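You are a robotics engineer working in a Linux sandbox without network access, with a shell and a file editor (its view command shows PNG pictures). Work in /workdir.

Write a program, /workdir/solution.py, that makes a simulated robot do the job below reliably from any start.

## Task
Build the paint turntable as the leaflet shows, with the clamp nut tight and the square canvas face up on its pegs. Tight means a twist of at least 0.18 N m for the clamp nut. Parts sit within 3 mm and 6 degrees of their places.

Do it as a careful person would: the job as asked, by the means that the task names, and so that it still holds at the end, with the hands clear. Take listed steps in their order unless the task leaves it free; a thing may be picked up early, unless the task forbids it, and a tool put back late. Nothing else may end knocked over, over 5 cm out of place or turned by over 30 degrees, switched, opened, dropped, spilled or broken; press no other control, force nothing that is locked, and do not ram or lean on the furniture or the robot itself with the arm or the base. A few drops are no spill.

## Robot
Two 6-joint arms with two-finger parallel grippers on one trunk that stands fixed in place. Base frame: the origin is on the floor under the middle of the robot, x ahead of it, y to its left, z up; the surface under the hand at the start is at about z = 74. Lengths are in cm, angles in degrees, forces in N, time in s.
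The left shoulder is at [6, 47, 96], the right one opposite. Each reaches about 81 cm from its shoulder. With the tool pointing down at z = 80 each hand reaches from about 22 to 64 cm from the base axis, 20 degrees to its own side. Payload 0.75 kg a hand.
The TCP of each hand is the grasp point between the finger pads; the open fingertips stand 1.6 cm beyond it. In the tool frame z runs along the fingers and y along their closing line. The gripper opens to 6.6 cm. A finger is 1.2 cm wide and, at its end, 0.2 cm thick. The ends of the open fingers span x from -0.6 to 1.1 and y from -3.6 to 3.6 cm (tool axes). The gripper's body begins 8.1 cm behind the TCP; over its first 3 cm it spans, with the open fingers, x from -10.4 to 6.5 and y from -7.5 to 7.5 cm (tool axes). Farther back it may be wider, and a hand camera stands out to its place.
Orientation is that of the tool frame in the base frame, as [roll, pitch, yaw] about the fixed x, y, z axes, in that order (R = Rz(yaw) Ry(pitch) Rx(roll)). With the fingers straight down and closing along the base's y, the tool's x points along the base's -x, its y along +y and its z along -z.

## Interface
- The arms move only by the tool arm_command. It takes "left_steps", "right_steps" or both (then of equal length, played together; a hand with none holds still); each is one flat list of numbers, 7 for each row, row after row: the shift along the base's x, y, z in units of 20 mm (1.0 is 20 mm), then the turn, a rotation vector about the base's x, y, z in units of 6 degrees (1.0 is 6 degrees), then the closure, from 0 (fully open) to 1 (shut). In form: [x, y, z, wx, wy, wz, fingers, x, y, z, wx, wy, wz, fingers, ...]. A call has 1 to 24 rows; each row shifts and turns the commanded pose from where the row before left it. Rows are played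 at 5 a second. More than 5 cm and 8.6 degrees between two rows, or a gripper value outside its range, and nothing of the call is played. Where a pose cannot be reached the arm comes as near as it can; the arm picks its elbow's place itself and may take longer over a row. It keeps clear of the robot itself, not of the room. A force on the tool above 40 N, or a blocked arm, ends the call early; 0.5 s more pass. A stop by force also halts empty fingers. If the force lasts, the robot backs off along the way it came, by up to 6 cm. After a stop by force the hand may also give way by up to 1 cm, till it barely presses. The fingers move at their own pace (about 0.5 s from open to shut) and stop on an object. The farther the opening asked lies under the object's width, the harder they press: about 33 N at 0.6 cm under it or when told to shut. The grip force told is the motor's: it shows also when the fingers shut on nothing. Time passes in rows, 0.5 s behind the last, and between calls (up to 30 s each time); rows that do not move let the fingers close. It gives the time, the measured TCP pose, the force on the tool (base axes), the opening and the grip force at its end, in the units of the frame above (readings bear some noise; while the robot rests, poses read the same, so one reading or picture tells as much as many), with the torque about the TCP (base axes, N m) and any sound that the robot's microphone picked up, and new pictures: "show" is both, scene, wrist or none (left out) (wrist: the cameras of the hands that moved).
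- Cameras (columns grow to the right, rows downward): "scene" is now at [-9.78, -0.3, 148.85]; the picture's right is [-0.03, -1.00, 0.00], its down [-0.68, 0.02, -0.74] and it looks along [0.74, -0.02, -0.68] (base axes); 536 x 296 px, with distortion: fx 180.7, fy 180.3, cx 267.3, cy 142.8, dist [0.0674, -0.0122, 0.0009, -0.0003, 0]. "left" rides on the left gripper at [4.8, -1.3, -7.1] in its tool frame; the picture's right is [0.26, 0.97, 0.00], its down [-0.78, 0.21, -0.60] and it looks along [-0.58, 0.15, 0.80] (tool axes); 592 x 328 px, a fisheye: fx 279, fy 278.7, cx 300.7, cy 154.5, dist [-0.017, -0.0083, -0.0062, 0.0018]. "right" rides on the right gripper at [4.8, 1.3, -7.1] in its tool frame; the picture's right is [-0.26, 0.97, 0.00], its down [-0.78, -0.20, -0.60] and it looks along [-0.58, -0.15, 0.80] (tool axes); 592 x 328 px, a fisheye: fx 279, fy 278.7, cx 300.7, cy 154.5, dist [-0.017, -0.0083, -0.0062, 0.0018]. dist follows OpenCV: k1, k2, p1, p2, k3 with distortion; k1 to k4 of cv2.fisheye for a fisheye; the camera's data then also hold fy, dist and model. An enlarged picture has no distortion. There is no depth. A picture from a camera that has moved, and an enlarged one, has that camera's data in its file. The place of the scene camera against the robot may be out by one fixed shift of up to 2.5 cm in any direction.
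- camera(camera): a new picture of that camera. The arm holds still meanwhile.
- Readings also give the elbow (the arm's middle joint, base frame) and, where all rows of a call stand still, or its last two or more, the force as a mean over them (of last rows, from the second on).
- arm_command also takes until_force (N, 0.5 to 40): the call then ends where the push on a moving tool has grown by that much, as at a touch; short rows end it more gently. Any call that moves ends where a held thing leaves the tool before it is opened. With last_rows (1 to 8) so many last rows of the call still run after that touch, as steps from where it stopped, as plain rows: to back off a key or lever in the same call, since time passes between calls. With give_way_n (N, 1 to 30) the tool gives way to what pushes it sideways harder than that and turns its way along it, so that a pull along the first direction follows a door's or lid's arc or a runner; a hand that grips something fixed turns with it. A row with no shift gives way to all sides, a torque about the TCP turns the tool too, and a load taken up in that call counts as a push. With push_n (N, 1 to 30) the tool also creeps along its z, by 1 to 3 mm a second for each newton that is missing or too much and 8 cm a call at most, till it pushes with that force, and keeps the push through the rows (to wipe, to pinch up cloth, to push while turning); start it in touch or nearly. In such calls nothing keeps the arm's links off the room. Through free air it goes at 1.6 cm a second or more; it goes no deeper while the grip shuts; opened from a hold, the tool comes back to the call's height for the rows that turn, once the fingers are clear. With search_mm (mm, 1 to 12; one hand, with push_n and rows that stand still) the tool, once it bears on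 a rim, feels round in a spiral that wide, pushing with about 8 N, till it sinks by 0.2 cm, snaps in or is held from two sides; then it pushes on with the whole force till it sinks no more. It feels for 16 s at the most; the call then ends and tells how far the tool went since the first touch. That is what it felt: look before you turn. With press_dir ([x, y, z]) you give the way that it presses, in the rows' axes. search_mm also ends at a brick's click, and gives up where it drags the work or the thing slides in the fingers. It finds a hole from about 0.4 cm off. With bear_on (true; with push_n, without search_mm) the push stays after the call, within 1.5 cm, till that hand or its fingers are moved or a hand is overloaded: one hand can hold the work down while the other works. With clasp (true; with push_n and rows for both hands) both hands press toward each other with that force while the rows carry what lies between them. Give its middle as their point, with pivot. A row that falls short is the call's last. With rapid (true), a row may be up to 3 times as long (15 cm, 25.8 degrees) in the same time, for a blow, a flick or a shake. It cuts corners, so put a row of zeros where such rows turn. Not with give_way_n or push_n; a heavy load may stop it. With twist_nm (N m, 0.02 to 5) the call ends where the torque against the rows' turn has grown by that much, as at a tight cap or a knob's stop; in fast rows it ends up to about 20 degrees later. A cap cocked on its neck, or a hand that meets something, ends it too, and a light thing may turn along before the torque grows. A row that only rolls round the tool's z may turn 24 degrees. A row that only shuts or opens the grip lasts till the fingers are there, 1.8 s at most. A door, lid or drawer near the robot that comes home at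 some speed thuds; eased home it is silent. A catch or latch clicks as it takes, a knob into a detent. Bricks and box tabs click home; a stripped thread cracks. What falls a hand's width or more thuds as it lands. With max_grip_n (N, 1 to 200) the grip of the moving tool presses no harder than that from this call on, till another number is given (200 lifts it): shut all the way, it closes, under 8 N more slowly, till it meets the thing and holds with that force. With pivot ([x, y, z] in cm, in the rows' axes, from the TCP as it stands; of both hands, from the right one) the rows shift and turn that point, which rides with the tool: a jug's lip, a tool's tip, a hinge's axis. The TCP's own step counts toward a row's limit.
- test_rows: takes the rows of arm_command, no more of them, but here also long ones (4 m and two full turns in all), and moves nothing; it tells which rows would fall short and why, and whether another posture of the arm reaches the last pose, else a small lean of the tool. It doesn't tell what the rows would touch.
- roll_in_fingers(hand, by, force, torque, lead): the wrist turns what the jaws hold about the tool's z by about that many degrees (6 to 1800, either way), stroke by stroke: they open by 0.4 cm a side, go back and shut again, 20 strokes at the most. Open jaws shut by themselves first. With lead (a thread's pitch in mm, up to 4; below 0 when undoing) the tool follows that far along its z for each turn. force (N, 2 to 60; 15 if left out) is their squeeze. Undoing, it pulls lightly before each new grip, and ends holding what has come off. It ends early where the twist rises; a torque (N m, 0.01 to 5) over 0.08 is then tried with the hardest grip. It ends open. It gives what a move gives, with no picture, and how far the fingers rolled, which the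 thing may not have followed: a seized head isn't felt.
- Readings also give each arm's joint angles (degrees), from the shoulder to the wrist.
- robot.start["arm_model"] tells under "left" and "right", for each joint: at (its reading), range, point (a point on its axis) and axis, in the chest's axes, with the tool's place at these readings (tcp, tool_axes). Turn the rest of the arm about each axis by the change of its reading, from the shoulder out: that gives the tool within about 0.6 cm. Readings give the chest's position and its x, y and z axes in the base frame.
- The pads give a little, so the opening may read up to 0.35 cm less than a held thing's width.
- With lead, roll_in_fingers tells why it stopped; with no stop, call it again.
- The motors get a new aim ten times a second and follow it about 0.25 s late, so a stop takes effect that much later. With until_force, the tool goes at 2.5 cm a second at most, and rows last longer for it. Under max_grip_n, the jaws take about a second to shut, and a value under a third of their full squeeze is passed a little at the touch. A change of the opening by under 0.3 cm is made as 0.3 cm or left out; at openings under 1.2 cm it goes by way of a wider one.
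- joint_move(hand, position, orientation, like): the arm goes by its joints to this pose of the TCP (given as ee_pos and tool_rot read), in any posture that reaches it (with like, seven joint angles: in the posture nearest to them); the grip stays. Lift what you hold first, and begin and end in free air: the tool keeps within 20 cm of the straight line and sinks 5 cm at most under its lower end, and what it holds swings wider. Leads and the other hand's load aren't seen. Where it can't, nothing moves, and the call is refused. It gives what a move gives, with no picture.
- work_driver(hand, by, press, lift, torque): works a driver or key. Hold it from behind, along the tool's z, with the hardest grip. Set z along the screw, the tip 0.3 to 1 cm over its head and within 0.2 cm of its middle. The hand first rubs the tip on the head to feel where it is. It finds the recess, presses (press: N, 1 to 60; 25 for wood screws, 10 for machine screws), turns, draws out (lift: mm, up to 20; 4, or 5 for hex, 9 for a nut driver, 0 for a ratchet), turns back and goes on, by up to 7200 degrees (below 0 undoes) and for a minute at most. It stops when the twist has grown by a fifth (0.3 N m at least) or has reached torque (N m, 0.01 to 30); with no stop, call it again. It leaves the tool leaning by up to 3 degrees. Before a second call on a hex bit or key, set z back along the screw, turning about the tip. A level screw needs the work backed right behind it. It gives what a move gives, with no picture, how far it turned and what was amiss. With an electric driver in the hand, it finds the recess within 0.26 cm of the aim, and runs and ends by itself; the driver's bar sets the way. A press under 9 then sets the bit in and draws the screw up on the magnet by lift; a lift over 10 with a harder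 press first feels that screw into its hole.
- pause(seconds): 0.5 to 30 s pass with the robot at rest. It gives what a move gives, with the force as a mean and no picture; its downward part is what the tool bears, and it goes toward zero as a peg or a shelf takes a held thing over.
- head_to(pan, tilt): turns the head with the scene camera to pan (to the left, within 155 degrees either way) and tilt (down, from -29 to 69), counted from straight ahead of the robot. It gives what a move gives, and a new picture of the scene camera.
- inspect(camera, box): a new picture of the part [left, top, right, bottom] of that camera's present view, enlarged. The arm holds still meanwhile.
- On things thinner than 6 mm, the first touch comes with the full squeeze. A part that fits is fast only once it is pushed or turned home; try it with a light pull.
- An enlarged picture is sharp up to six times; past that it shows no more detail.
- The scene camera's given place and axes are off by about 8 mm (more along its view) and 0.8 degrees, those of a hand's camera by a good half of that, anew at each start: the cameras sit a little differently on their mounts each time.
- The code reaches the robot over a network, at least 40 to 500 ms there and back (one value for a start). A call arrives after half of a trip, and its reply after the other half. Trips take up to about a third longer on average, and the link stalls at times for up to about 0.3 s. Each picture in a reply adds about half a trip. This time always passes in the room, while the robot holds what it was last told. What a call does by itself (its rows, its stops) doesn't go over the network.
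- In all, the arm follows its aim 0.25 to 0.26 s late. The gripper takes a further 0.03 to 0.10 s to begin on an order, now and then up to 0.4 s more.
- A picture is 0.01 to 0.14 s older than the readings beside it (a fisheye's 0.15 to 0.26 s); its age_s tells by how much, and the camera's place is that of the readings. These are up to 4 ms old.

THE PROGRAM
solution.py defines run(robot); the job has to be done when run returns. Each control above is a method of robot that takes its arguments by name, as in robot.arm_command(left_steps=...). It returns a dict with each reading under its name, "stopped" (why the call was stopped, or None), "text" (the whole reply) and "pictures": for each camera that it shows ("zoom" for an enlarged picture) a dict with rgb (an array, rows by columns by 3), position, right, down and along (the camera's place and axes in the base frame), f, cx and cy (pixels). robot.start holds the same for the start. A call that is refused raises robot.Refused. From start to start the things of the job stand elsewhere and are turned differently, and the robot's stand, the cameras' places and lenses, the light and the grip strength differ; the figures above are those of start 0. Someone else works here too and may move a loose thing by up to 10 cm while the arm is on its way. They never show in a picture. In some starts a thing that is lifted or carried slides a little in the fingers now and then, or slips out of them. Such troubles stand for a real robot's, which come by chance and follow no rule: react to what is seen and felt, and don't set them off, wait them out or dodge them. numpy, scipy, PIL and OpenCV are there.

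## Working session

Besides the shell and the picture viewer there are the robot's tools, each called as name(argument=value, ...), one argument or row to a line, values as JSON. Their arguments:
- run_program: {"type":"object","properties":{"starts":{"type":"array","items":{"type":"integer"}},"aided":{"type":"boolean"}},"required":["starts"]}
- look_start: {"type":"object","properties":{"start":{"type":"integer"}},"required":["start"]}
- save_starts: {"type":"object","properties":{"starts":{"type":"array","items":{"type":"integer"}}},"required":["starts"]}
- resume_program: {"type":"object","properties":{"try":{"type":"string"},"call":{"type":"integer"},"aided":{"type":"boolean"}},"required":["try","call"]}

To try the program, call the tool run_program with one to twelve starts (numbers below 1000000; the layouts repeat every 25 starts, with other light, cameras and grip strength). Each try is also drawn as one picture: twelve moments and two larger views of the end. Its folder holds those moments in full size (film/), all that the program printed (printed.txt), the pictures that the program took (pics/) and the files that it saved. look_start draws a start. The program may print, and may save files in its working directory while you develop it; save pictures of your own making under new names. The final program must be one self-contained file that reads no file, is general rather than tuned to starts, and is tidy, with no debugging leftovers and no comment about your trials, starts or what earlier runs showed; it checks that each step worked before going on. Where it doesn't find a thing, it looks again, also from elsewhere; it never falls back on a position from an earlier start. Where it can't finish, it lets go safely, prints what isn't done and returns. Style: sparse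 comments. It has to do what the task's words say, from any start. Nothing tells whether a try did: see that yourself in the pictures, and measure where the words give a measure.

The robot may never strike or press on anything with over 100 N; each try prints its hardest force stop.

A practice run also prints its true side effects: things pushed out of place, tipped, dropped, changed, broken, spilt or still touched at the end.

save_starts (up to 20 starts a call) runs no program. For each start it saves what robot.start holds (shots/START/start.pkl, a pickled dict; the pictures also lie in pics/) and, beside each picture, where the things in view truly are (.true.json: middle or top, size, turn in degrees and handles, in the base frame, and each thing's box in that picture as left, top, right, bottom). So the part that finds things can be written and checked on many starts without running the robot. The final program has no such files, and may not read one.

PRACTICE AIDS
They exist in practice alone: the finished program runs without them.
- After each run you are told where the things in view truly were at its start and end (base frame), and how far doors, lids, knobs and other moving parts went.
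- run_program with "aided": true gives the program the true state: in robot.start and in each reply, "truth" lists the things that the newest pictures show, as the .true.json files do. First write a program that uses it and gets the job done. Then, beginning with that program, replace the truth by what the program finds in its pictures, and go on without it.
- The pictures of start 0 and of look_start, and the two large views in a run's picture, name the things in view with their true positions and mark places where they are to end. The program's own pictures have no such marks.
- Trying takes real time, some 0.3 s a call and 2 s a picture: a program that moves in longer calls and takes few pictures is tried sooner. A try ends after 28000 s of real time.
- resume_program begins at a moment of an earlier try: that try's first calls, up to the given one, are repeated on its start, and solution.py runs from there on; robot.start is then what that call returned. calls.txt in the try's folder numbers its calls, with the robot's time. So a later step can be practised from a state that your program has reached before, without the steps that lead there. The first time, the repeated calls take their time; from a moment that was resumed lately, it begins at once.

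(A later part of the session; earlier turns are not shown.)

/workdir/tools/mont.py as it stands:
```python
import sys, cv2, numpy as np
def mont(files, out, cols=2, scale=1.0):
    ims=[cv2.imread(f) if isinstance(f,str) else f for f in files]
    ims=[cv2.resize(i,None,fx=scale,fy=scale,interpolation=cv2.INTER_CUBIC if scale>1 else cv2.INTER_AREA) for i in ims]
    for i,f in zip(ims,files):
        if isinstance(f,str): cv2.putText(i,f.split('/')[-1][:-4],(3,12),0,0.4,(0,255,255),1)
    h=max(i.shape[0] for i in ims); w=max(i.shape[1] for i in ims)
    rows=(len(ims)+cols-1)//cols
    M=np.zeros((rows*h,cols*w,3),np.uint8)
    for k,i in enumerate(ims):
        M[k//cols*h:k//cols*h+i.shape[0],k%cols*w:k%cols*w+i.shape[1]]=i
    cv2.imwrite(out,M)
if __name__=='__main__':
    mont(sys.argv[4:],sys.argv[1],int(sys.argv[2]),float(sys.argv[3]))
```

View /workdir/tmp/m.png

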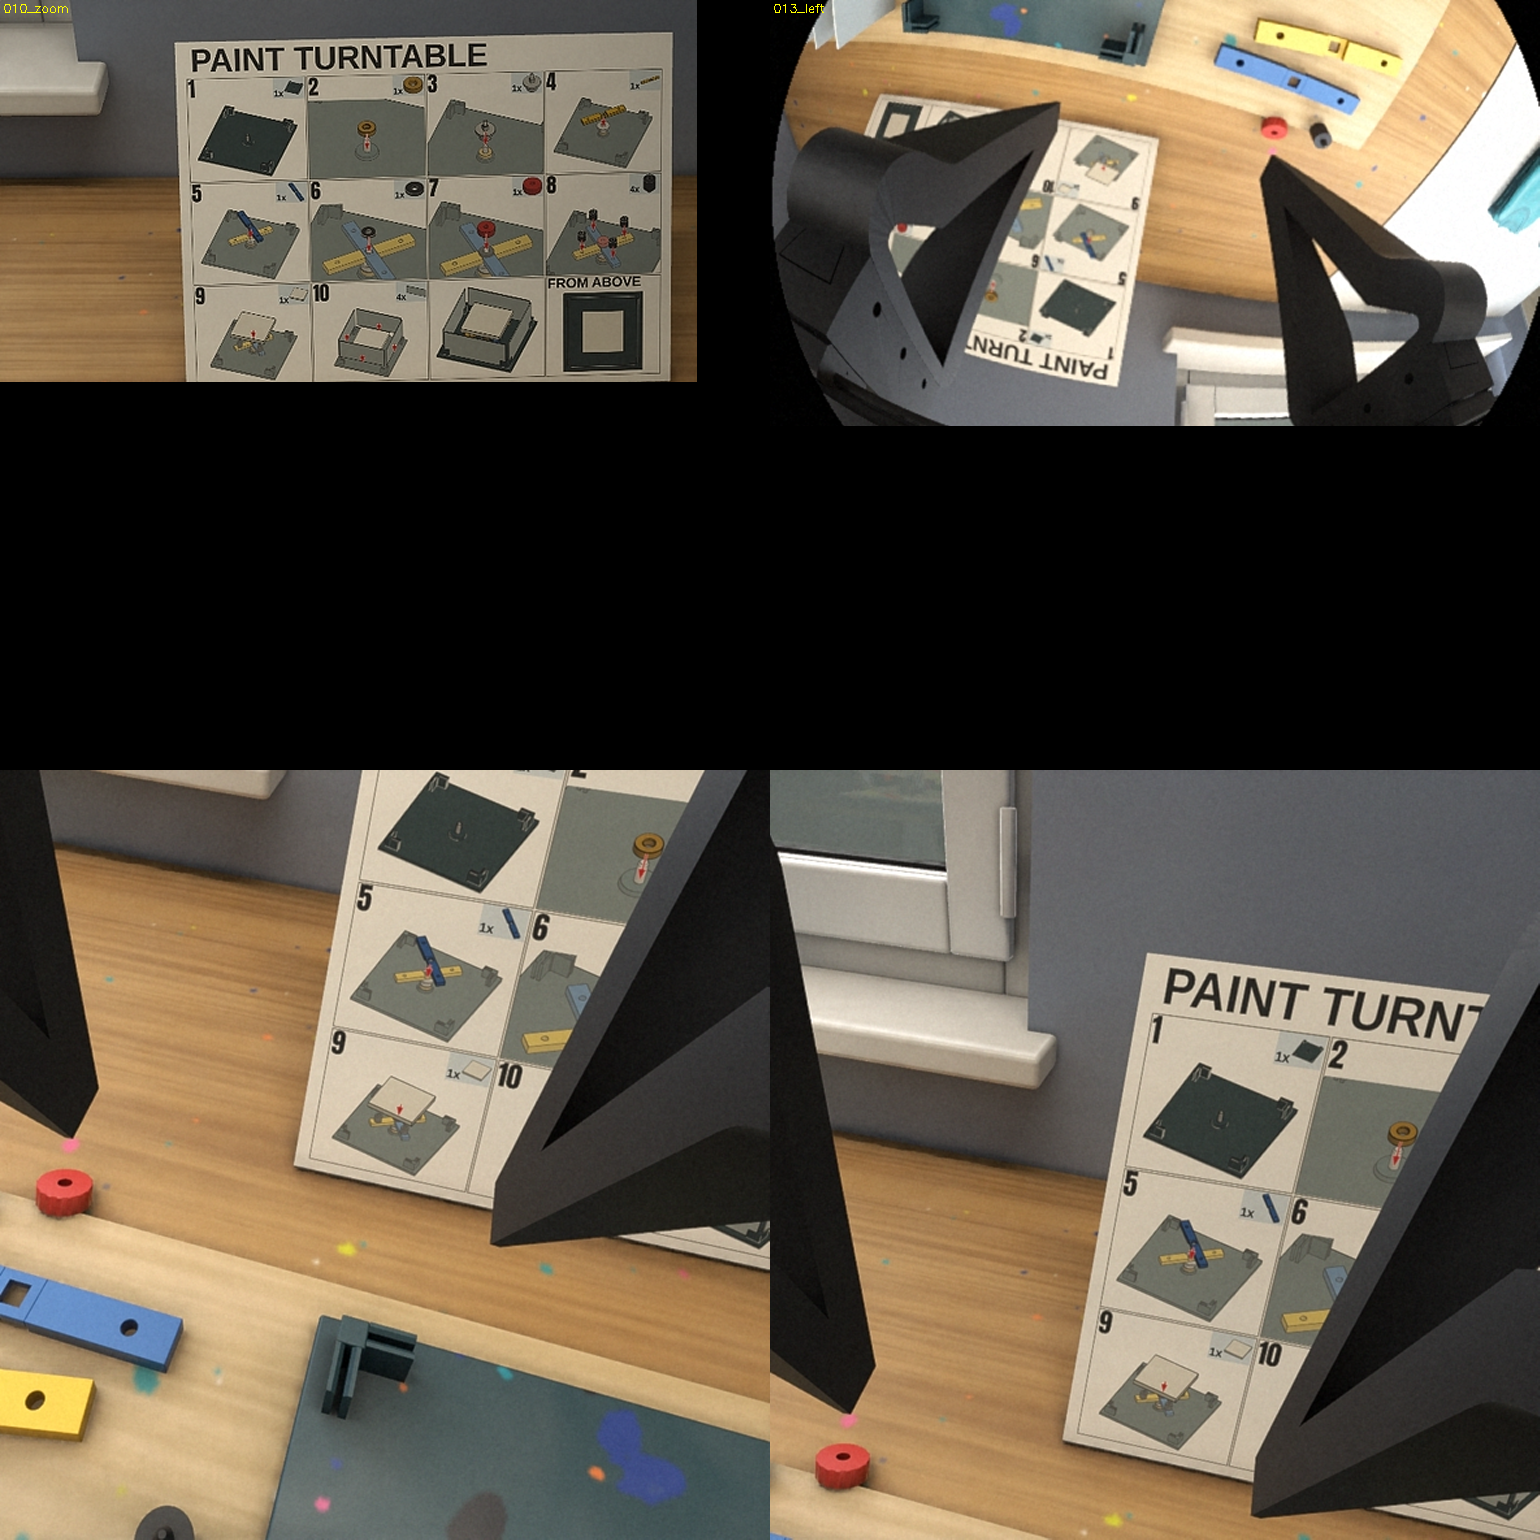

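save_starts(
  starts=[12,13,14,15,16,17,18,19],
)

```text
shots/12: start.pkl, pics/000_scene.true.json, pics/000_right.true.json, pics/000_left.true.json
shots/13: start.pkl, pics/000_scene.true.json, pics/000_right.true.json, pics/000_left.true.json
shots/14: start.pkl, pics/000_scene.true.json, pics/000_right.true.json, pics/000_left.true.json
shots/15: start.pkl, pics/000_scene.true.json, pics/000_right.true.json, pics/000_left.true.json
shots/16: start.pkl, pics/000_scene.true.json, pics/000_right.true.json, pics/000_left.true.json
shots/17: start.pkl, pics/000_scene.true.json, pics/000_right.true.json, pics/000_left.true.json
shots/18: start.pkl, pics/000_scene.true.json, pics/000_right.true.json, pics/000_left.true.json
shots/19: start.pkl, pics/000_scene.true.json, pics/000_right.true.json, pics/000_left.true.json
```

```bash
cd /workdir; python3 - <<'EOF'
import pickle, json, numpy as np
for s in range(20):
    st=pickle.load(open(f'shots/{s}/start.pkl','rb'))
    things={}
    for c in ('scene','left','right'):
        for t in json.load(open(f'shots/{s}/pics/000_{c}.true.json'))['things']:
            things[(t['name'],tuple(t['centre']))]=t
    b=[t for t in things.values() if t['name'] in('turntable base','turntable board')][0]
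    c=np.array(b['centre'][:2])
    out=f"{s} base {c} yaw {b['yaw']} L {np.hypot(*(c-[6,47])):.1f} R {np.hypot(*(c-[6,-47])):.1f} hands {np.round(st['left_ee_pos'])} {np.round(st['right_ee_pos'])} n={len(things)}|"
    for t in things.values():
        if t['name'] in ('splash wall','square canvas','turntable base','turntable board'): continue
        d=np.hypot(t['centre'][0]-6,t['centre'][1]-47)
        if t['tilt']>2 or d>58: out+=f" {t['name'].split()[-1]}(t{t['tilt']},d{d:.0f})"
    print(out)
EOF
```

```text
0 base [45.8 -4. ] yaw -90.0 L 64.7 R 58.6 hands [ 27.   9. 108.] [ 32. -14. 101.] n=16| nut(t24,d61)
1 base [45.8 -9. ] yaw -90.0 L 68.7 R 55.0 hands [ 34.  11. 103.] [ 31. -17. 108.] n=16| bearing(t0,d65) hub(t0,d59) arm(t5,d41) nut(t25,d25)
2 base [55.8 -4. ] yaw -90.0 L 71.3 R 65.8 hands [ 28.   7. 109.] [ 33. -13. 102.] n=16| arm(t0,d67) washer(t29,d33) nut(t30,d38)
3 base [40.8 -4. ] yaw -90.0 L 61.7 R 55.3 hands [33. 11. 99.] [ 27. -11. 106.] n=16| washer(t25,d38) peg(t90,d34)
4 base [50.8 -4. ] yaw -90.0 L 67.9 R 62.1 hands [ 33.  12. 102.] [ 32. -15. 101.] n=16| arm(t0,d59) peg(t0,d64)
5 base [55.8 -9. ] yaw -90.0 L 74.9 R 62.6 hands [ 32.  14. 102.] [ 39. -16.  96.] n=16| arm(t0,d60) arm(t0,d67)
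6 base [45.8 -4. ] yaw -90.0 L 64.7 R 58.6 hands [ 32.  14. 106.] [ 26. -12. 108.] n=16| bearing(t20,d25) hub(t65,d37) arm(t28,d60)
7 base [45.8 -4. ] yaw -90.0 L 64.7 R 58.6 hands [ 32.  15. 106.] [ 32. -14. 104.] n=16| bearing(t34,d24) hub(t65,d44) washer(t0,d63)
8 base [50.8 -4. ] yaw -90.0 L 67.9 R 62.1 hands [ 28.   8. 108.] [ 43. -26.  99.] n=16| arm(t0,d59) nut(t0,d63)
9 base [50.8 -4. ] yaw -90.0 L 67.9 R 62.1 hands [ 32.  14. 106.] [ 27. -10. 107.] n=16| bearing(t30,d50) nut(t0,d66)
10 base [ 45.8 -14. ] yaw -90.0 L 72.8 R 51.7 hands [ 28.   5. 105.] [ 37. -29. 108.] n=16| bearing(t26,d69) arm(t0,d62) arm(t0,d60)
11 base [45.8 -4. ] yaw -90.0 L 64.7 R 58.6 hands [ 32.  73. 100.] [ 33. -13. 102.] n=16| hub(t66,d63) arm(t0,d58) peg(t0,d62) nut(t28,d41)
12 base [50.8 -4. ] yaw -90.0 L 67.9 R 62.1 hands [38. 17. 99.] [ 31. -17. 108.] n=16| arm(t0,d58) peg(t90,d37) peg(t0,d66) peg(t90,d35)
13 base [50.8 -4. ] yaw -90.0 L 67.9 R 62.1 hands [ 26.  12. 108.] [ 27. -10. 106.] n=16| arm(t24,d65)
14 base [50.8 -4. ] yaw -90.0 L 67.9 R 62.1 hands [38. 16. 96.] [ 38. -16.  99.] n=16| washer(t27,d40) peg(t0,d64) nut(t24,d31)
15 base [45.8 -9. ] yaw -90.0 L 68.7 R 55.0 hands [ 37.  20. 101.] [ 32. -15. 106.] n=16| bearing(t22,d45) arm(t19,d64) nut(t30,d41)
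16 base [45.8 -4. ] yaw -90.0 L 64.7 R 58.6 hands [ 26.  12. 107.] [ 33. -12. 104.] n=16| arm(t0,d59) peg(t90,d44)
17 base [45.8 -9. ] yaw -90.0 L 68.7 R 55.0 hands [ 32.  14. 104.] [ 33. -13. 105.] n=16| arm(t29,d69) washer(t0,d62) peg(t90,d27)
18 base [45.8 -4. ] yaw -90.0 L 64.7 R 58.6 hands [38. 17. 98.] [ 32. -14. 106.] n=16| washer(t41,d64)
19 base [50.8 -4. ] yaw -90.0 L 67.9 R 62.1 hands [ 27.   9. 107.] [ 33. -14. 100.] n=16| hub(t0,d68) arm(t9,d52) arm(t0,d60) peg(t90,d30)
```

```bash
cd /workdir
cat > xl.py <<'EOF'
import numpy as np, time, pickle, json
from scipy.spatial.transform import Rotation as Rot
D=Rot.from_euler('xyz',[180,0,180],degrees=True)
SH={'left':np.array([6,47,96.]),'right':np.array([6,-47,96.])}
def ori(yaw=0,lean=0):
    return Rot.from_euler('z',yaw,degrees=True)*Rot.from_euler('y',-lean,degrees=True)*D
class X:
    def __init__(s,robot):
        s.robot=robot; s.r=robot.start; s.g={h:(0 if s.r[h+'_finger_gap']>6 else 1) for h in SH}; s.n=0
    def P(s,h): return np.array(s.r[h+'_ee_pos'])
    def R(s,h): return Rot.from_euler('xyz',s.r[h+'_tool_rot'],degrees=True)
    def say(s,h,tag=''):
        r=s.r
        print(tag,h,r[h+'_ee_pos'],r[h+'_tool_rot'],'F',r[h+'_contact_force'],'T',r[h+'_wrist_torque'],'gap',r[h+'_finger_gap'],r[h+'_gripper_force'],'t',r['clock'],r['stopped'])
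    def rel(s,h,d=(0,0,0),w=(0,0,0),g=None,step=3,n=None,quiet=False,**kw):
        if g is not None: s.g[h]=g
        d=np.array(d,float); w=np.array(w,float)
        n=n or int(max(1,np.ceil(np.linalg.norm(d)/step),np.ceil(np.linalg.norm(w)/8)))
        row=[float(x) for x in list(d/n/2)+list(w/n/6)+[s.g[h]]]
        while n>0:
            k=min(n,24); n-=k
            s.r=s.robot.arm_command(**{h+'_steps':row*k},**kw)
            if s.r['stopped']: break
        if not quiet: s.say(h)
        return s.r
    def move(s,h,p,R=None,g=None,fix=0,**kw):
        for i in range(fix+1):
            w=np.zeros(3) if R is None else (R*s.R(h).inv()).as_rotvec(degrees=True)
            s.rel(h,np.array(p)-s.P(h),w,g,quiet=i<fix,**kw)
        return s.r
    def snap(s,cam,box=None,name=None):
        r=s.robot.inspect(camera=cam,box=box) if box else s.robot.camera(camera=cam)
        p=r['pictures']['zoom' if box else cam]
        if name: pickle.dump((p,{k:v for k,v in s.r.items() if k!='pictures'},r.get('truth')),open(name+'.pkl','wb'))
        return p
    def truth(s,name=None):
        r=s.robot.camera(camera='scene')
        for t in r['truth']:
            if name is None or name in t['name']: print('   T',t['name'],t['centre'],t['yaw'],t['tilt'])
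        return r['truth']
EOF
cat > solution.py <<'EOF'
import sys; sys.path.insert(0,'/workdir')
from xl import *
def run(robot):
    x=X(robot)
    x.move('left',[30,35,108],D)
    x.move('right',[45.8,-41,104],ori(0),fix=1)
    x.move('right',[36,-47,100],ori(45),fix=1)
    x.snap('right'); x.snap('right',[140,0,468,328])
    x.move('right',[36,-15,102],ori(0),fix=1)
    x.move('right',[36,-15,85],ori(45),fix=1)
    x.snap('right'); x.snap('right',[140,0,468,328])
    x.move('right',[33,-17,82],ori(45),fix=1)
    x.snap('right'); x.snap('right',[200,0,400,200])
    x.move('right',[45.8,-4,84],ori(45),fix=1)
    x.snap('right'); x.snap('right',[200,0,400,200])
    x.move('right',[45.8,-4,95],ori(90),fix=1)
    x.snap('scene'); x.snap('scene',[235,100,325,190])
    x.move('left',[48,40,90],ori(0),fix=1)
    x.snap('left'); x.snap('left',[200,0,400,200])
    x.move('left',[47,36,83],ori(30),fix=1)
    x.snap('left'); x.snap('left',[200,0,400,200])
EOF
```

```text
(no output)
```

run_program(
  starts=[7],
  aided=true,
)

```text
start 7: the program ran to its end; ended at 30 s after 33 calls; force stops 0; side effects: none; picture: runs/005_start7/film.png
truly, at the start (base frame, cm): thrust bearing middle [28.5, 39.2, 75.3], turned -114.0 degrees; turntable hub middle [50.0, 43.7, 76.5], turned -111.0 degrees; turntable arm middle [41.7, 14.4, 75.5], turned 174.0 degrees; turntable arm middle [56.9, 28.1, 75.5], turned 22.0 degrees; thick washer middle [62.3, 19.1, 75.1], turned 180.0 degrees; canvas peg middle [44.8, 36.0, 77.0], turned 145.0 degrees; canvas peg middle [29.3, 26.1, 77.0], turned 112.0 degrees; canvas peg middle [28.1, 1.7, 76.1], turned -134.0 degrees; canvas peg middle [40.6, 19.9, 77.0], turned 108.0 degrees; square canvas middle [45.8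, -41.6, 82.5], turned -90.0 degrees; splash wall middle [45.8, -21.9, 80.4], turned 0.0 degrees; splash wall middle [45.8, -26.4, 80.4], turned 0.0 degrees; splash wall middle [45.8, -30.9, 80.4], turned 0.0 degrees; splash wall middle [45.8, -35.4, 80.4], turned 0.0 degrees; clamp nut middle [35.7, 33.6, 75.5], turned -122.0 degrees; turntable base middle [45.8, -4.0, 77.2], turned -90.0 degrees
truly, at the end (base frame, cm): thrust bearing middle [28.5, 39.2, 75.3], turned -114.0 degrees; turntable hub middle [50.0, 43.7, 76.5], turned -111.0 degrees; turntable arm middle [41.7, 14.4, 75.5], turned 174.0 degrees; turntable arm middle [56.9, 28.1, 75.5], turned 22.0 degrees; thick washer middle [62.3, 19.1, 75.1], turned 180.0 degrees; canvas peg middle [44.8, 36.0, 77.0], turned 145.0 degrees; canvas peg middle [29.3, 26.1, 77.0], turned 112.0 degrees; canvas peg middle [28.1, 1.7, 76.1], turned -134.0 degrees; canvas peg middle [40.6, 19.9, 77.0], turned 108.0 degrees; square canvas middle [45.8, -41.6, 82.5], turned -90.0 degrees; splash wall middle [45.8, -22.3, 80.4], turned 0.0 degrees; splash wall middle [45.8, -26.4, 80.4], turned 0.0 degrees; splash wall middle [45.8, -30.9, 80.4], turned 0.0 degrees; splash wall middle [45.8, -35.4, 80.4], turned 0.0 degrees; clamp nut middle [35.7, 33.6, 75.5], turned -122.0 degrees; turntable base middle [45.8, -4.0, 77.2], turned -90.0 degrees
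 left [30.19, 35.07, 108.31] [-179.8, 0.0, -180.0] F [1.9, -1.1, 0.7] T [-0.02, -0.11, 0.01] gap 6.59 0.1 t 2.0 None
 right [45.77, -40.98, 103.99] [179.6, -0.2, -179.9] F [-2.3, 0.2, -0.6] T [-0.02, 0.04, -0.02] gap 6.59 0.1 t 5.6 None
 right [36.01, -47.02, 100.01] [179.8, 0.1, -134.9] F [2.5, -0.2, 0.2] T [0.03, 0.11, -0.01] gap 6.59 0.1 t 8.5 None
 right [36.22, -14.85, 101.96] [-179.7, 0.1, 179.5] F [1.2, 1.7, 0.5] T [-0.08, 0.04, 0.0] gap 6.59 0.1 t 12.5 None
 right [35.98, -15.31, 84.86] [179.5, -0.4, -134.8] F [-0.8, -0.4, 0.4] T [0.0, -0.04, 0.0] gap 6.59 0.0 t 15.2 None
 right [32.83, -17.02, 81.79] [-179.7, -0.2, -135.2] F [2.9, 1.6, -1.5] T [-0.05, 0.01, 0.03] gap 6.59 0.0 t 17.3 None
 right [45.9, -3.75, 84.3] [179.8, 0.6, -135.3] F [-3.4, -4.2, -0.4] T [0.08, -0.05, -0.02] gap 6.59 0.1 t 20.6 None
 right [45.63, -4.26, 90.92] [179.0, -0.8, -101.5] F [-0.8, 0.6, -0.1] T [-0.04, 0.05, -0.02] gap 6.59 0.1 t 23.3 None
 left [47.97, 39.96, 90.0] [-179.5, 0.4, 180.0] F [-1.1, 0.6, -0.3] T [-0.02, 0.11, -0.01] gap 6.59 0.0 t 27.0 None
 left [47.0, 36.1, 82.99] [179.9, 0.2, -149.5] F [0.5, -1.2, 0.9] T [0.05, 0.09, 0.01] gap 6.59 0.0 t 29.5 None
```

```bash
cd /workdir; python3 tools/mont.py tmp/m.png 3 0.9 runs/005_start7/pics/*zoom.png;  python3 tools/mont.py tmp/m2.png 3 0.9 $(ls runs/005_start7/pics/*.png | grep -v zoom | grep -v 000_)
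```

```text
(no output)
```

View /workdir/tmp/m.png

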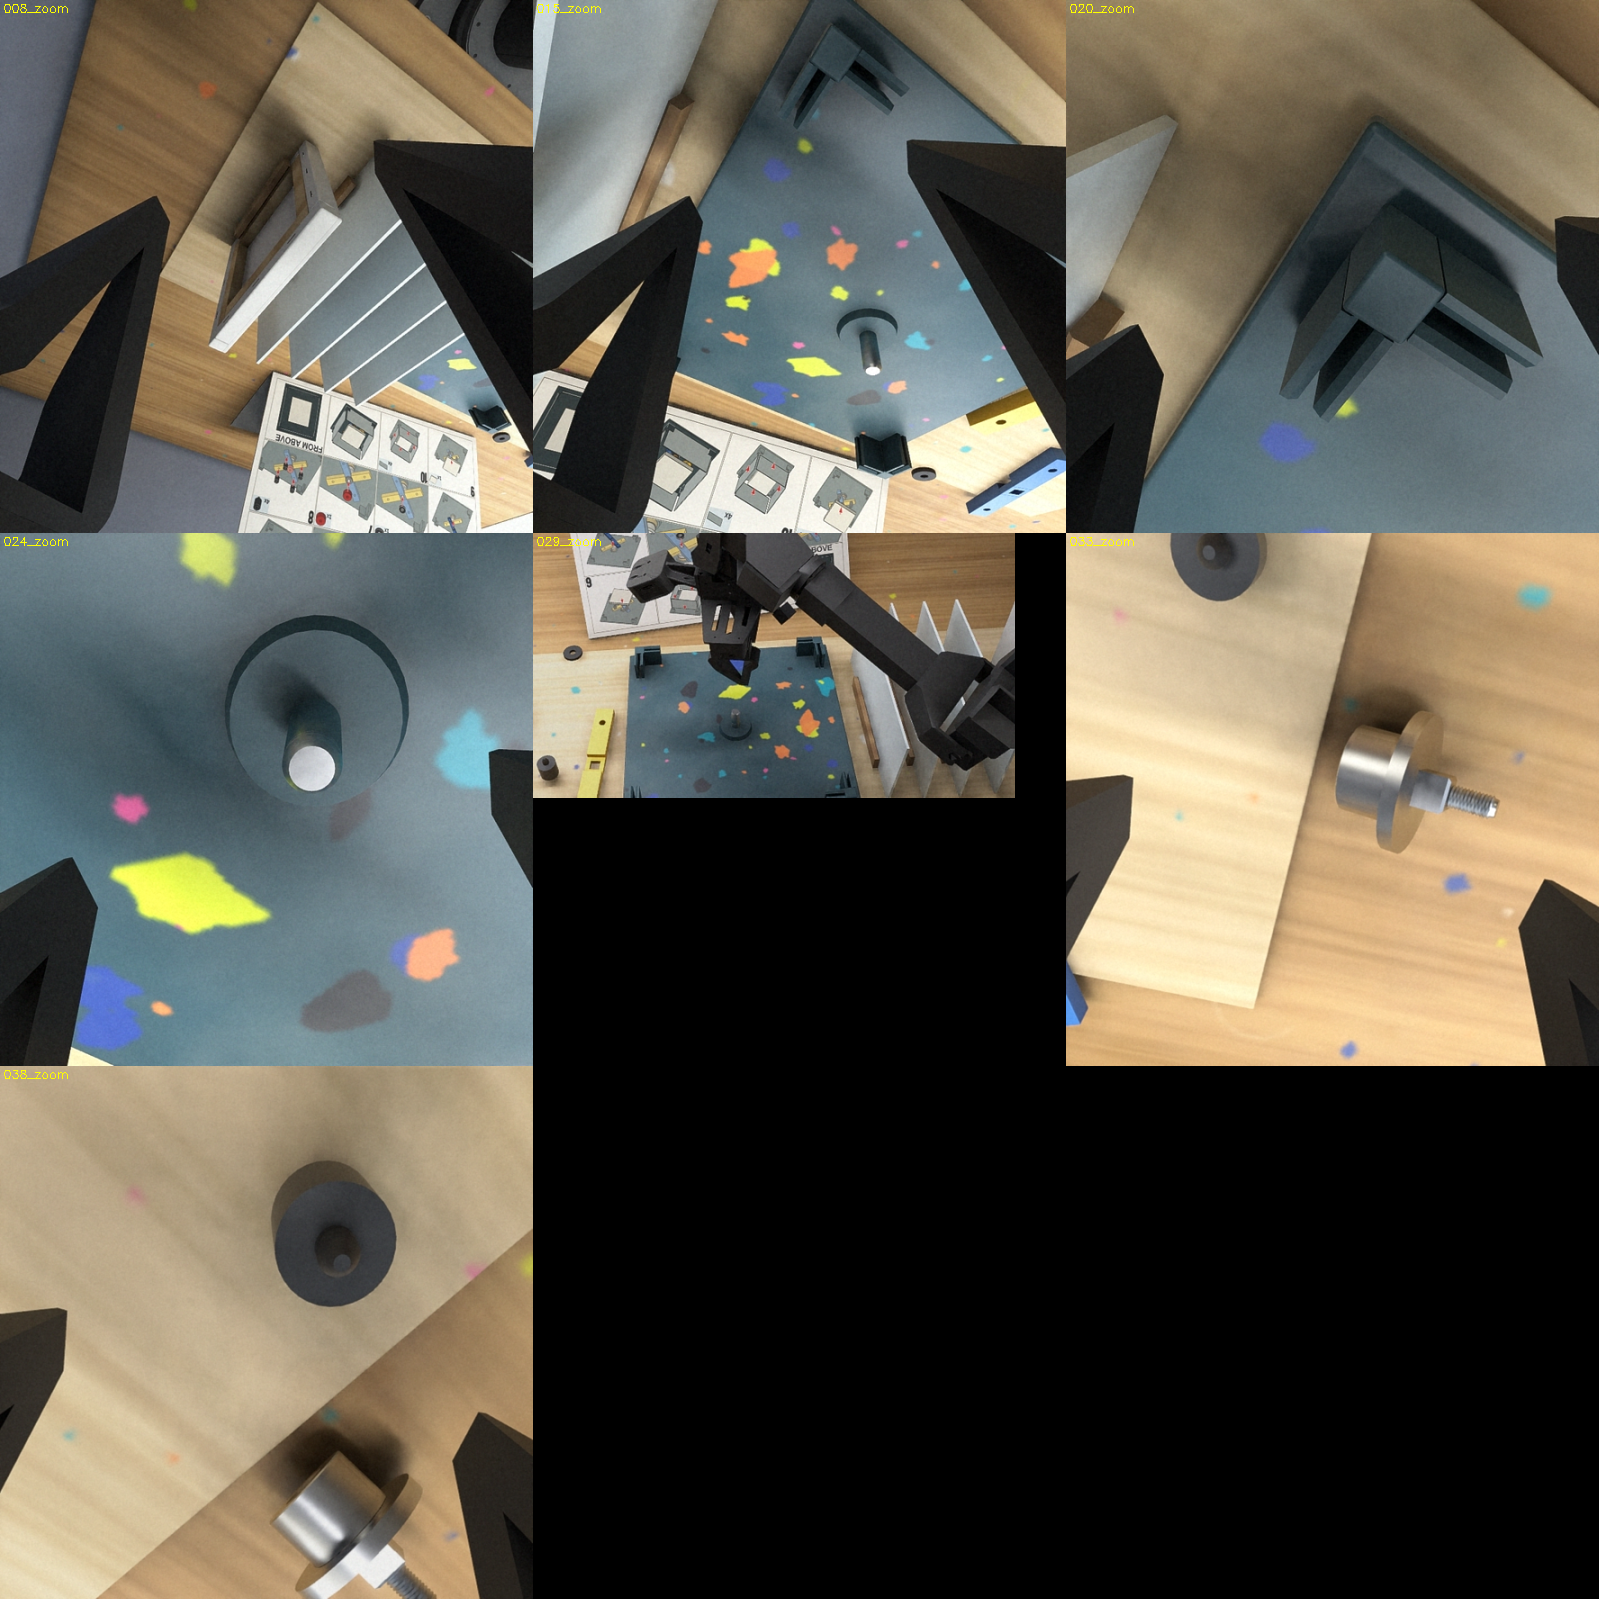

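View /workdir/tmp/m2.png

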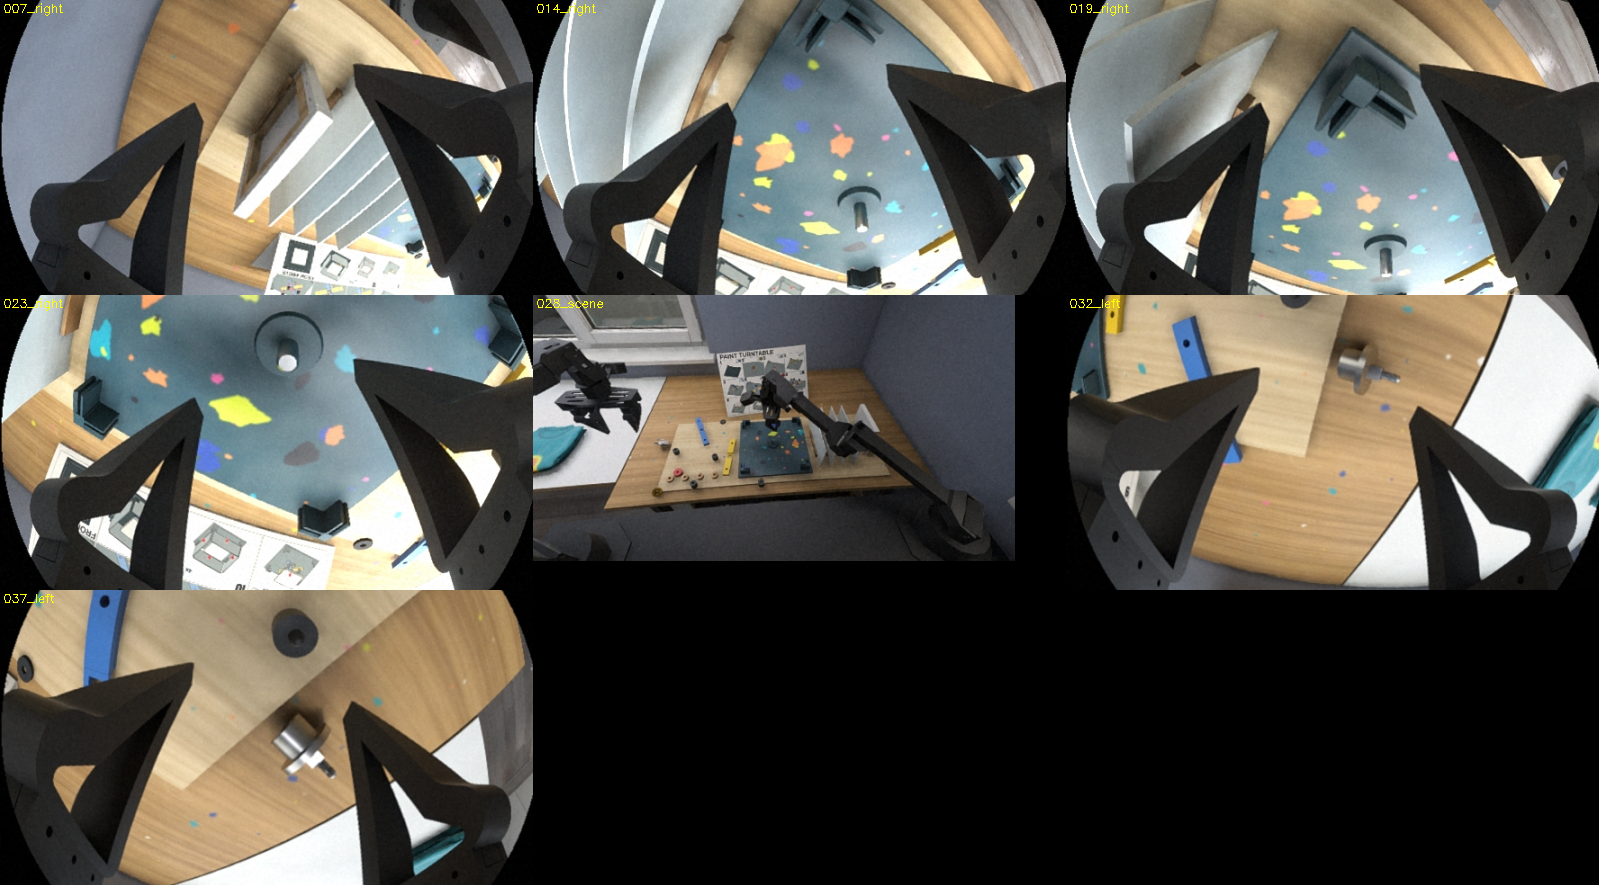

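```bash
cd /workdir; cat >> xl.py <<'EOF'
def fish_px(p,P):
    d=np.array(P,float)-p['position']; v=np.array([d@p['right'],d@p['down'],d@p['along']])
    r=np.hypot(v[0],v[1]); th=np.arctan2(r,v[2]); k=p['dist']
    td=th*(1+k[0]*th**2+k[1]*th**4+k[2]*th**6+k[3]*th**8)
    return np.array([p['cx']+p['f']*td*v[0]/r,p['cy']+p['fy']*td*v[1]/r])
def box_at(u,s):
    u=np.clip(u,[s/2,s/2],[592-s/2,328-s/2])
    return [int(u[0]-s/2),int(u[1]-s/2),int(u[0]+s/2),int(u[1]+s/2)]
EOF
cat > solution.py <<'EOF'
import sys; sys.path.insert(0,'/workdir')
from xl import *
def run(robot):
    x=X(robot)
    x.move('left',[30,40,108],D)
    x.move('right',[50,-12,100],ori(0,10),fix=1)
    p=x.snap('right')
    for u in [(230,130),(300,110),(230,190),(300,180),(230,250),(300,240)]:
        x.snap('right',box_at(np.array(u),90))
    x.move('right',[30,-30,105],ori(0),fix=0)
    x.move('left',[39.7,43.4,82],ori(0),fix=1)
    p=x.snap('left'); x.snap('left',box_at(fish_px(p,[39.7,43.4,75]),110))
    x.move('left',[39.7,43.4,82],ori(-80),fix=1)
    p=x.snap('left'); x.snap('left',box_at(fish_px(p,[39.7,43.4,75]),110))
EOF
```

```text
(no output)
```

run_program(
  starts=[3],
)

```text
start 3: the program ran to its end; ended at 18 s after 19 calls; force stops 0; side effects: none; picture: runs/006_start3/film.png
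truly, at the start (base frame, cm): thrust bearing middle [35.3, 16.0, 75.4], turned -90.0 degrees; turntable hub middle [23.9, 36.0, 77.5], turned -177.0 degrees; turntable arm middle [43.0, 21.5, 75.5], turned 108.0 degrees; turntable arm middle [54.5, 32.8, 75.5], turned -115.0 degrees; thick washer middle [23.0, 12.8, 74.8], turned -106.0 degrees; canvas peg middle [42.7, 34.5, 77.0], turned -121.0 degrees; canvas peg middle [28.5, 16.5, 77.0], turned 93.0 degrees; canvas peg middle [36.4, 29.8, 77.0], turned 82.0 degrees; canvas peg middle [39.7, 43.4, 75.1], turned 169.0 degrees; square canvas middle [40.8, -41.6, 82.5], turned -90.0 degrees; splash wall middle [40.8, -21.9, 80.4], turned 0.0 degrees; splash wall middle [40.8, -26.4, 80.4], turned 0.0 degrees; splash wall middle [40.8, -30.9, 80.4], turned 0.0 degrees; splash wall middle [40.8, -35.4, 80.4], turned 0.0 degrees; clamp nut middle [54.8, 18.9, 75.5], turned 147.0 degrees; turntable base middle [40.8, -4.0, 77.2], turned -90.0 degrees
truly, at the end (base frame, cm): thrust bearing middle [35.3, 16.0, 75.4], turned -90.0 degrees; turntable hub middle [23.9, 36.0, 77.5], turned -177.0 degrees; turntable arm middle [43.0, 21.5, 75.5], turned 108.0 degrees; turntable arm middle [54.5, 32.8, 75.5], turned -115.0 degrees; thick washer middle [23.0, 12.8, 74.8], turned -106.0 degrees; canvas peg middle [42.7, 34.5, 77.0], turned -121.0 degrees; canvas peg middle [28.5, 16.5, 77.0], turned 93.0 degrees; canvas peg middle [36.4, 29.8, 77.0], turned 82.0 degrees; canvas peg middle [39.7, 43.4, 75.1], turned 169.0 degrees; square canvas middle [40.8, -41.6, 82.5], turned -90.0 degrees; splash wall middle [40.8, -21.9, 80.4], turned 0.0 degrees; splash wall middle [40.8, -26.4, 80.4], turned 0.0 degrees; splash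 wall middle [40.8, -30.9, 80.4], turned 0.0 degrees; splash wall middle [40.8, -35.4, 80.4], turned 0.0 degrees; clamp nut middle [54.8, 18.9, 75.5], turned 147.0 degrees; turntable board middle [40.8, -4.0, 75.4], turned -90.0 degrees
 left [30.43, 39.83, 108.42] [-179.7, 0.1, -179.8] F [1.9, -0.3, 0.9] T [-0.03, -0.1, 0.06] gap 6.6 0.0 t 2.8 None
 right [50.03, -11.99, 99.81] [180.0, 9.8, -179.9] F [-3.3, -2.1, -1.3] T [0.07, -0.05, 0.01] gap 6.6 0.1 t 6.1 None
 right [30.45, -29.9, 105.92] [179.7, 0.8, 179.9] F [1.4, 1.6, 0.9] T [0.0, -0.06, -0.02] gap 6.6 0.1 t 9.9 None
 left [39.81, 43.37, 81.96] [-179.8, 0.3, -179.9] F [-2.3, 0.4, 0.6] T [-0.04, -0.06, 0.04] gap 6.6 0.0 t 13.4 None
 left [39.8, 43.48, 81.83] [-179.5, 0.0, 100.0] F [-1.4, -0.1, -0.7] T [-0.02, -0.1, 0.01] gap 6.6 0.1 t 17.4 None
```

```bash
cd /workdir; d=$(ls -d runs/* | tail -1); python3 - $d <<'EOF'
import cv2,glob,sys
from tools.mont import mont
f=sorted(glob.glob(sys.argv[1]+'/pics/*zoom.png'))
mont([cv2.rotate(cv2.imread(i),1) for i in f],'tmp/m.png',3,0.9)
EOF
```

```text
(no output)
```

View /workdir/tmp/m.png

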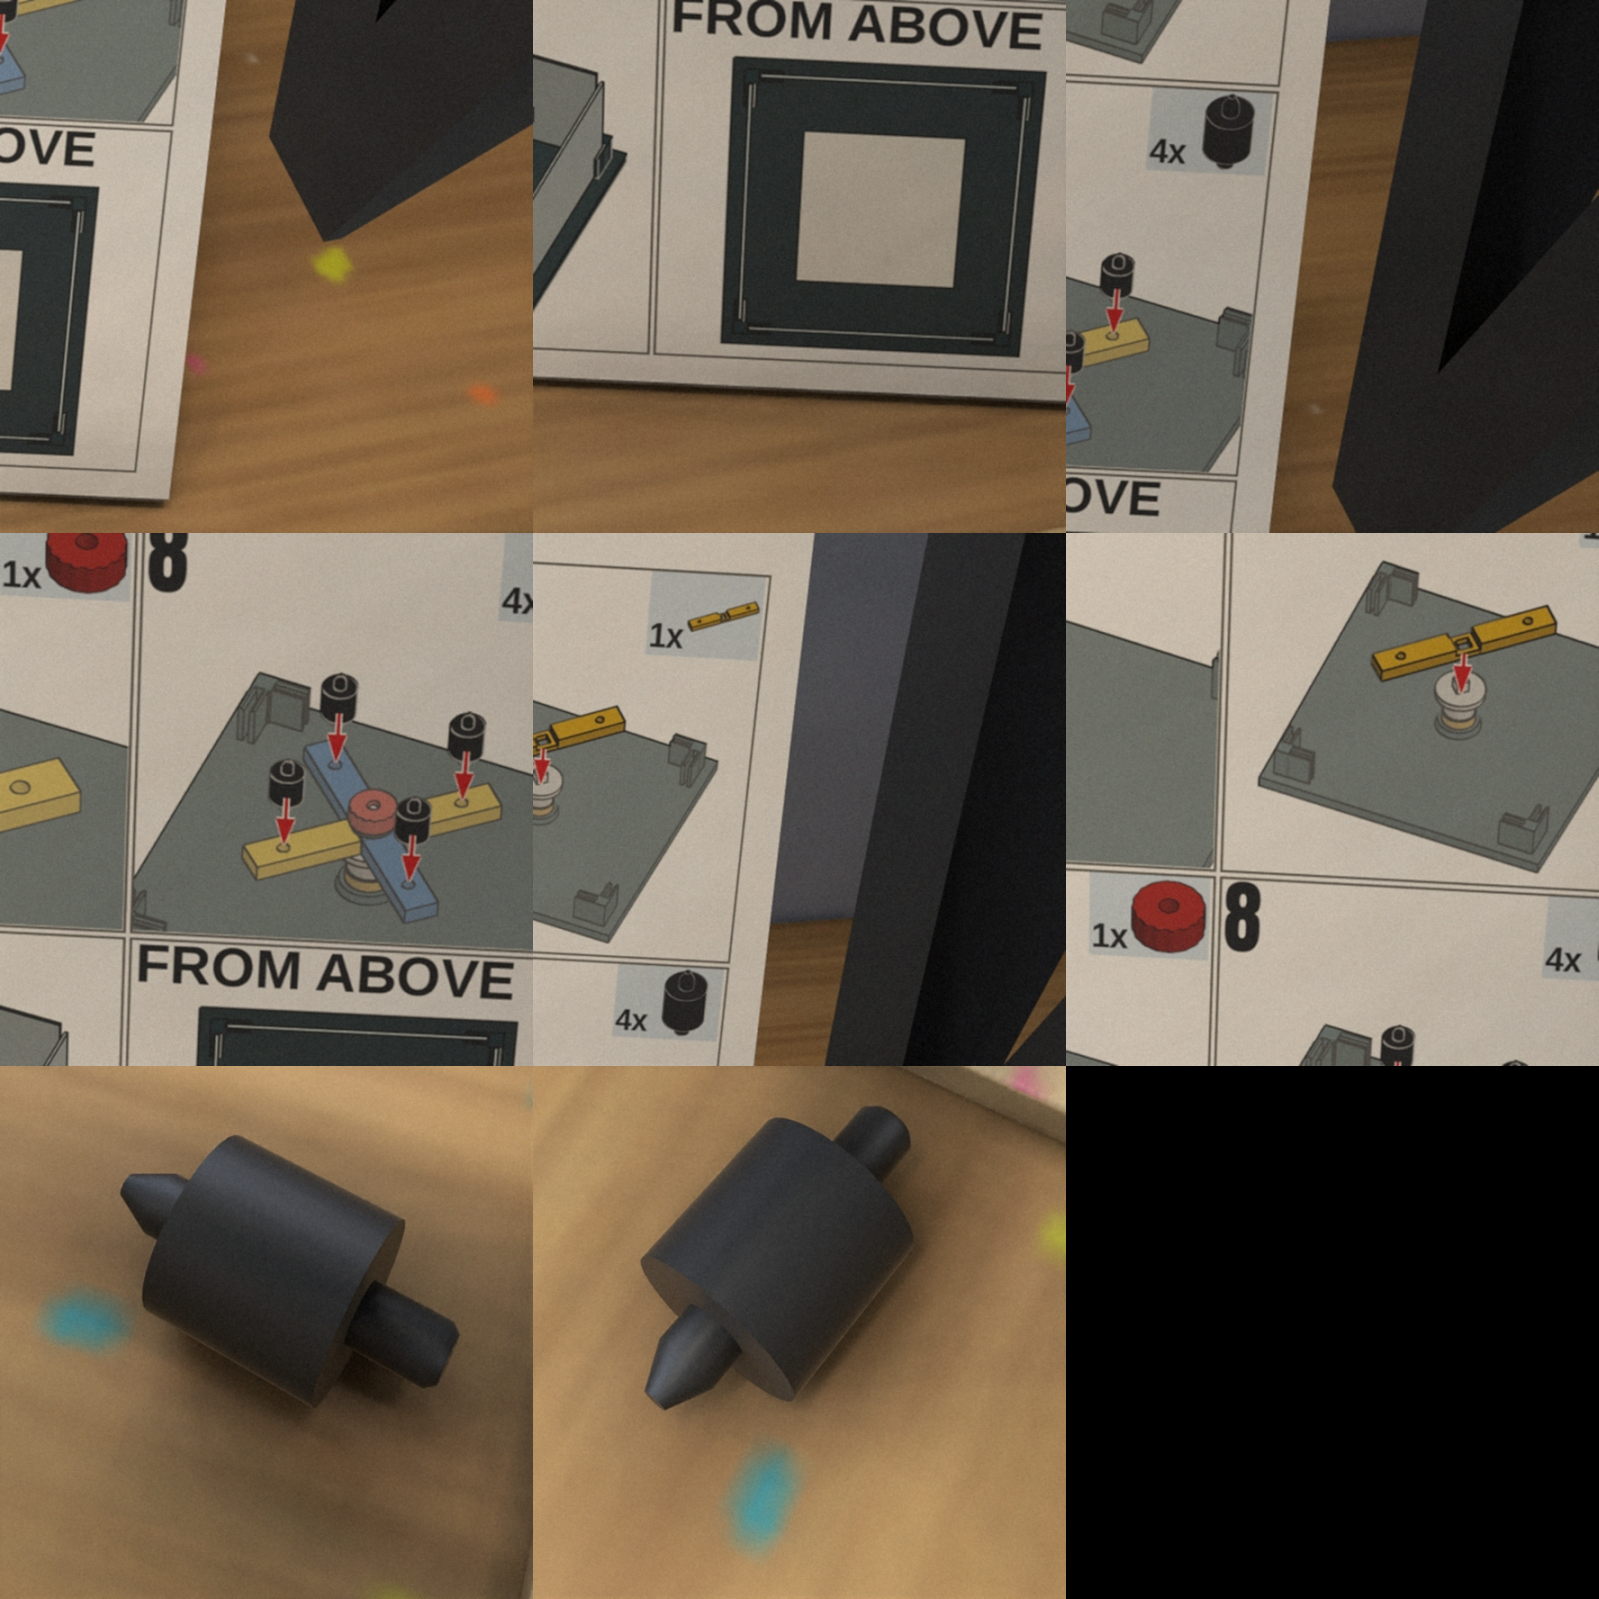

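```bash
cd /workdir
cat > solution.py <<'EOF'
import sys; sys.path.insert(0,'/workdir')
from xl import *
def run(robot):
    x=X(robot)
    x.move('left',[30,40,108],D)
    x.move('right',[45.8,-4,88],ori(45),fix=1)
    for i in range(8): x.rel('right',[0.05,0,0])
    for i in range(8): x.rel('right',[-0.05,0,0])
    for i in range(5): x.rel('right',[0,0,-0.1])
    for i in range(3): x.rel('right',[0,0.2,0])
    for i in range(4): x.rel('right',w=[0,0,0.5])
    x.move('right',[45.8,-4,84],ori(45),fix=1,g=0.5)
    x.move('right',[45.8,-4,79.3],ori(45),fix=1,g=0.5)
    x.rel('right',g=1,n=4)
    x.snap('right')
    for i in range(5):
        x.rel('right',[-0.5,0,0]); x.truth('turntable b')
    x.rel('right',g=0.3,n=4)
    x.rel('right',n=2)
    x.rel('right',[0,0,8])
EOF
```

```text
(no output)
```

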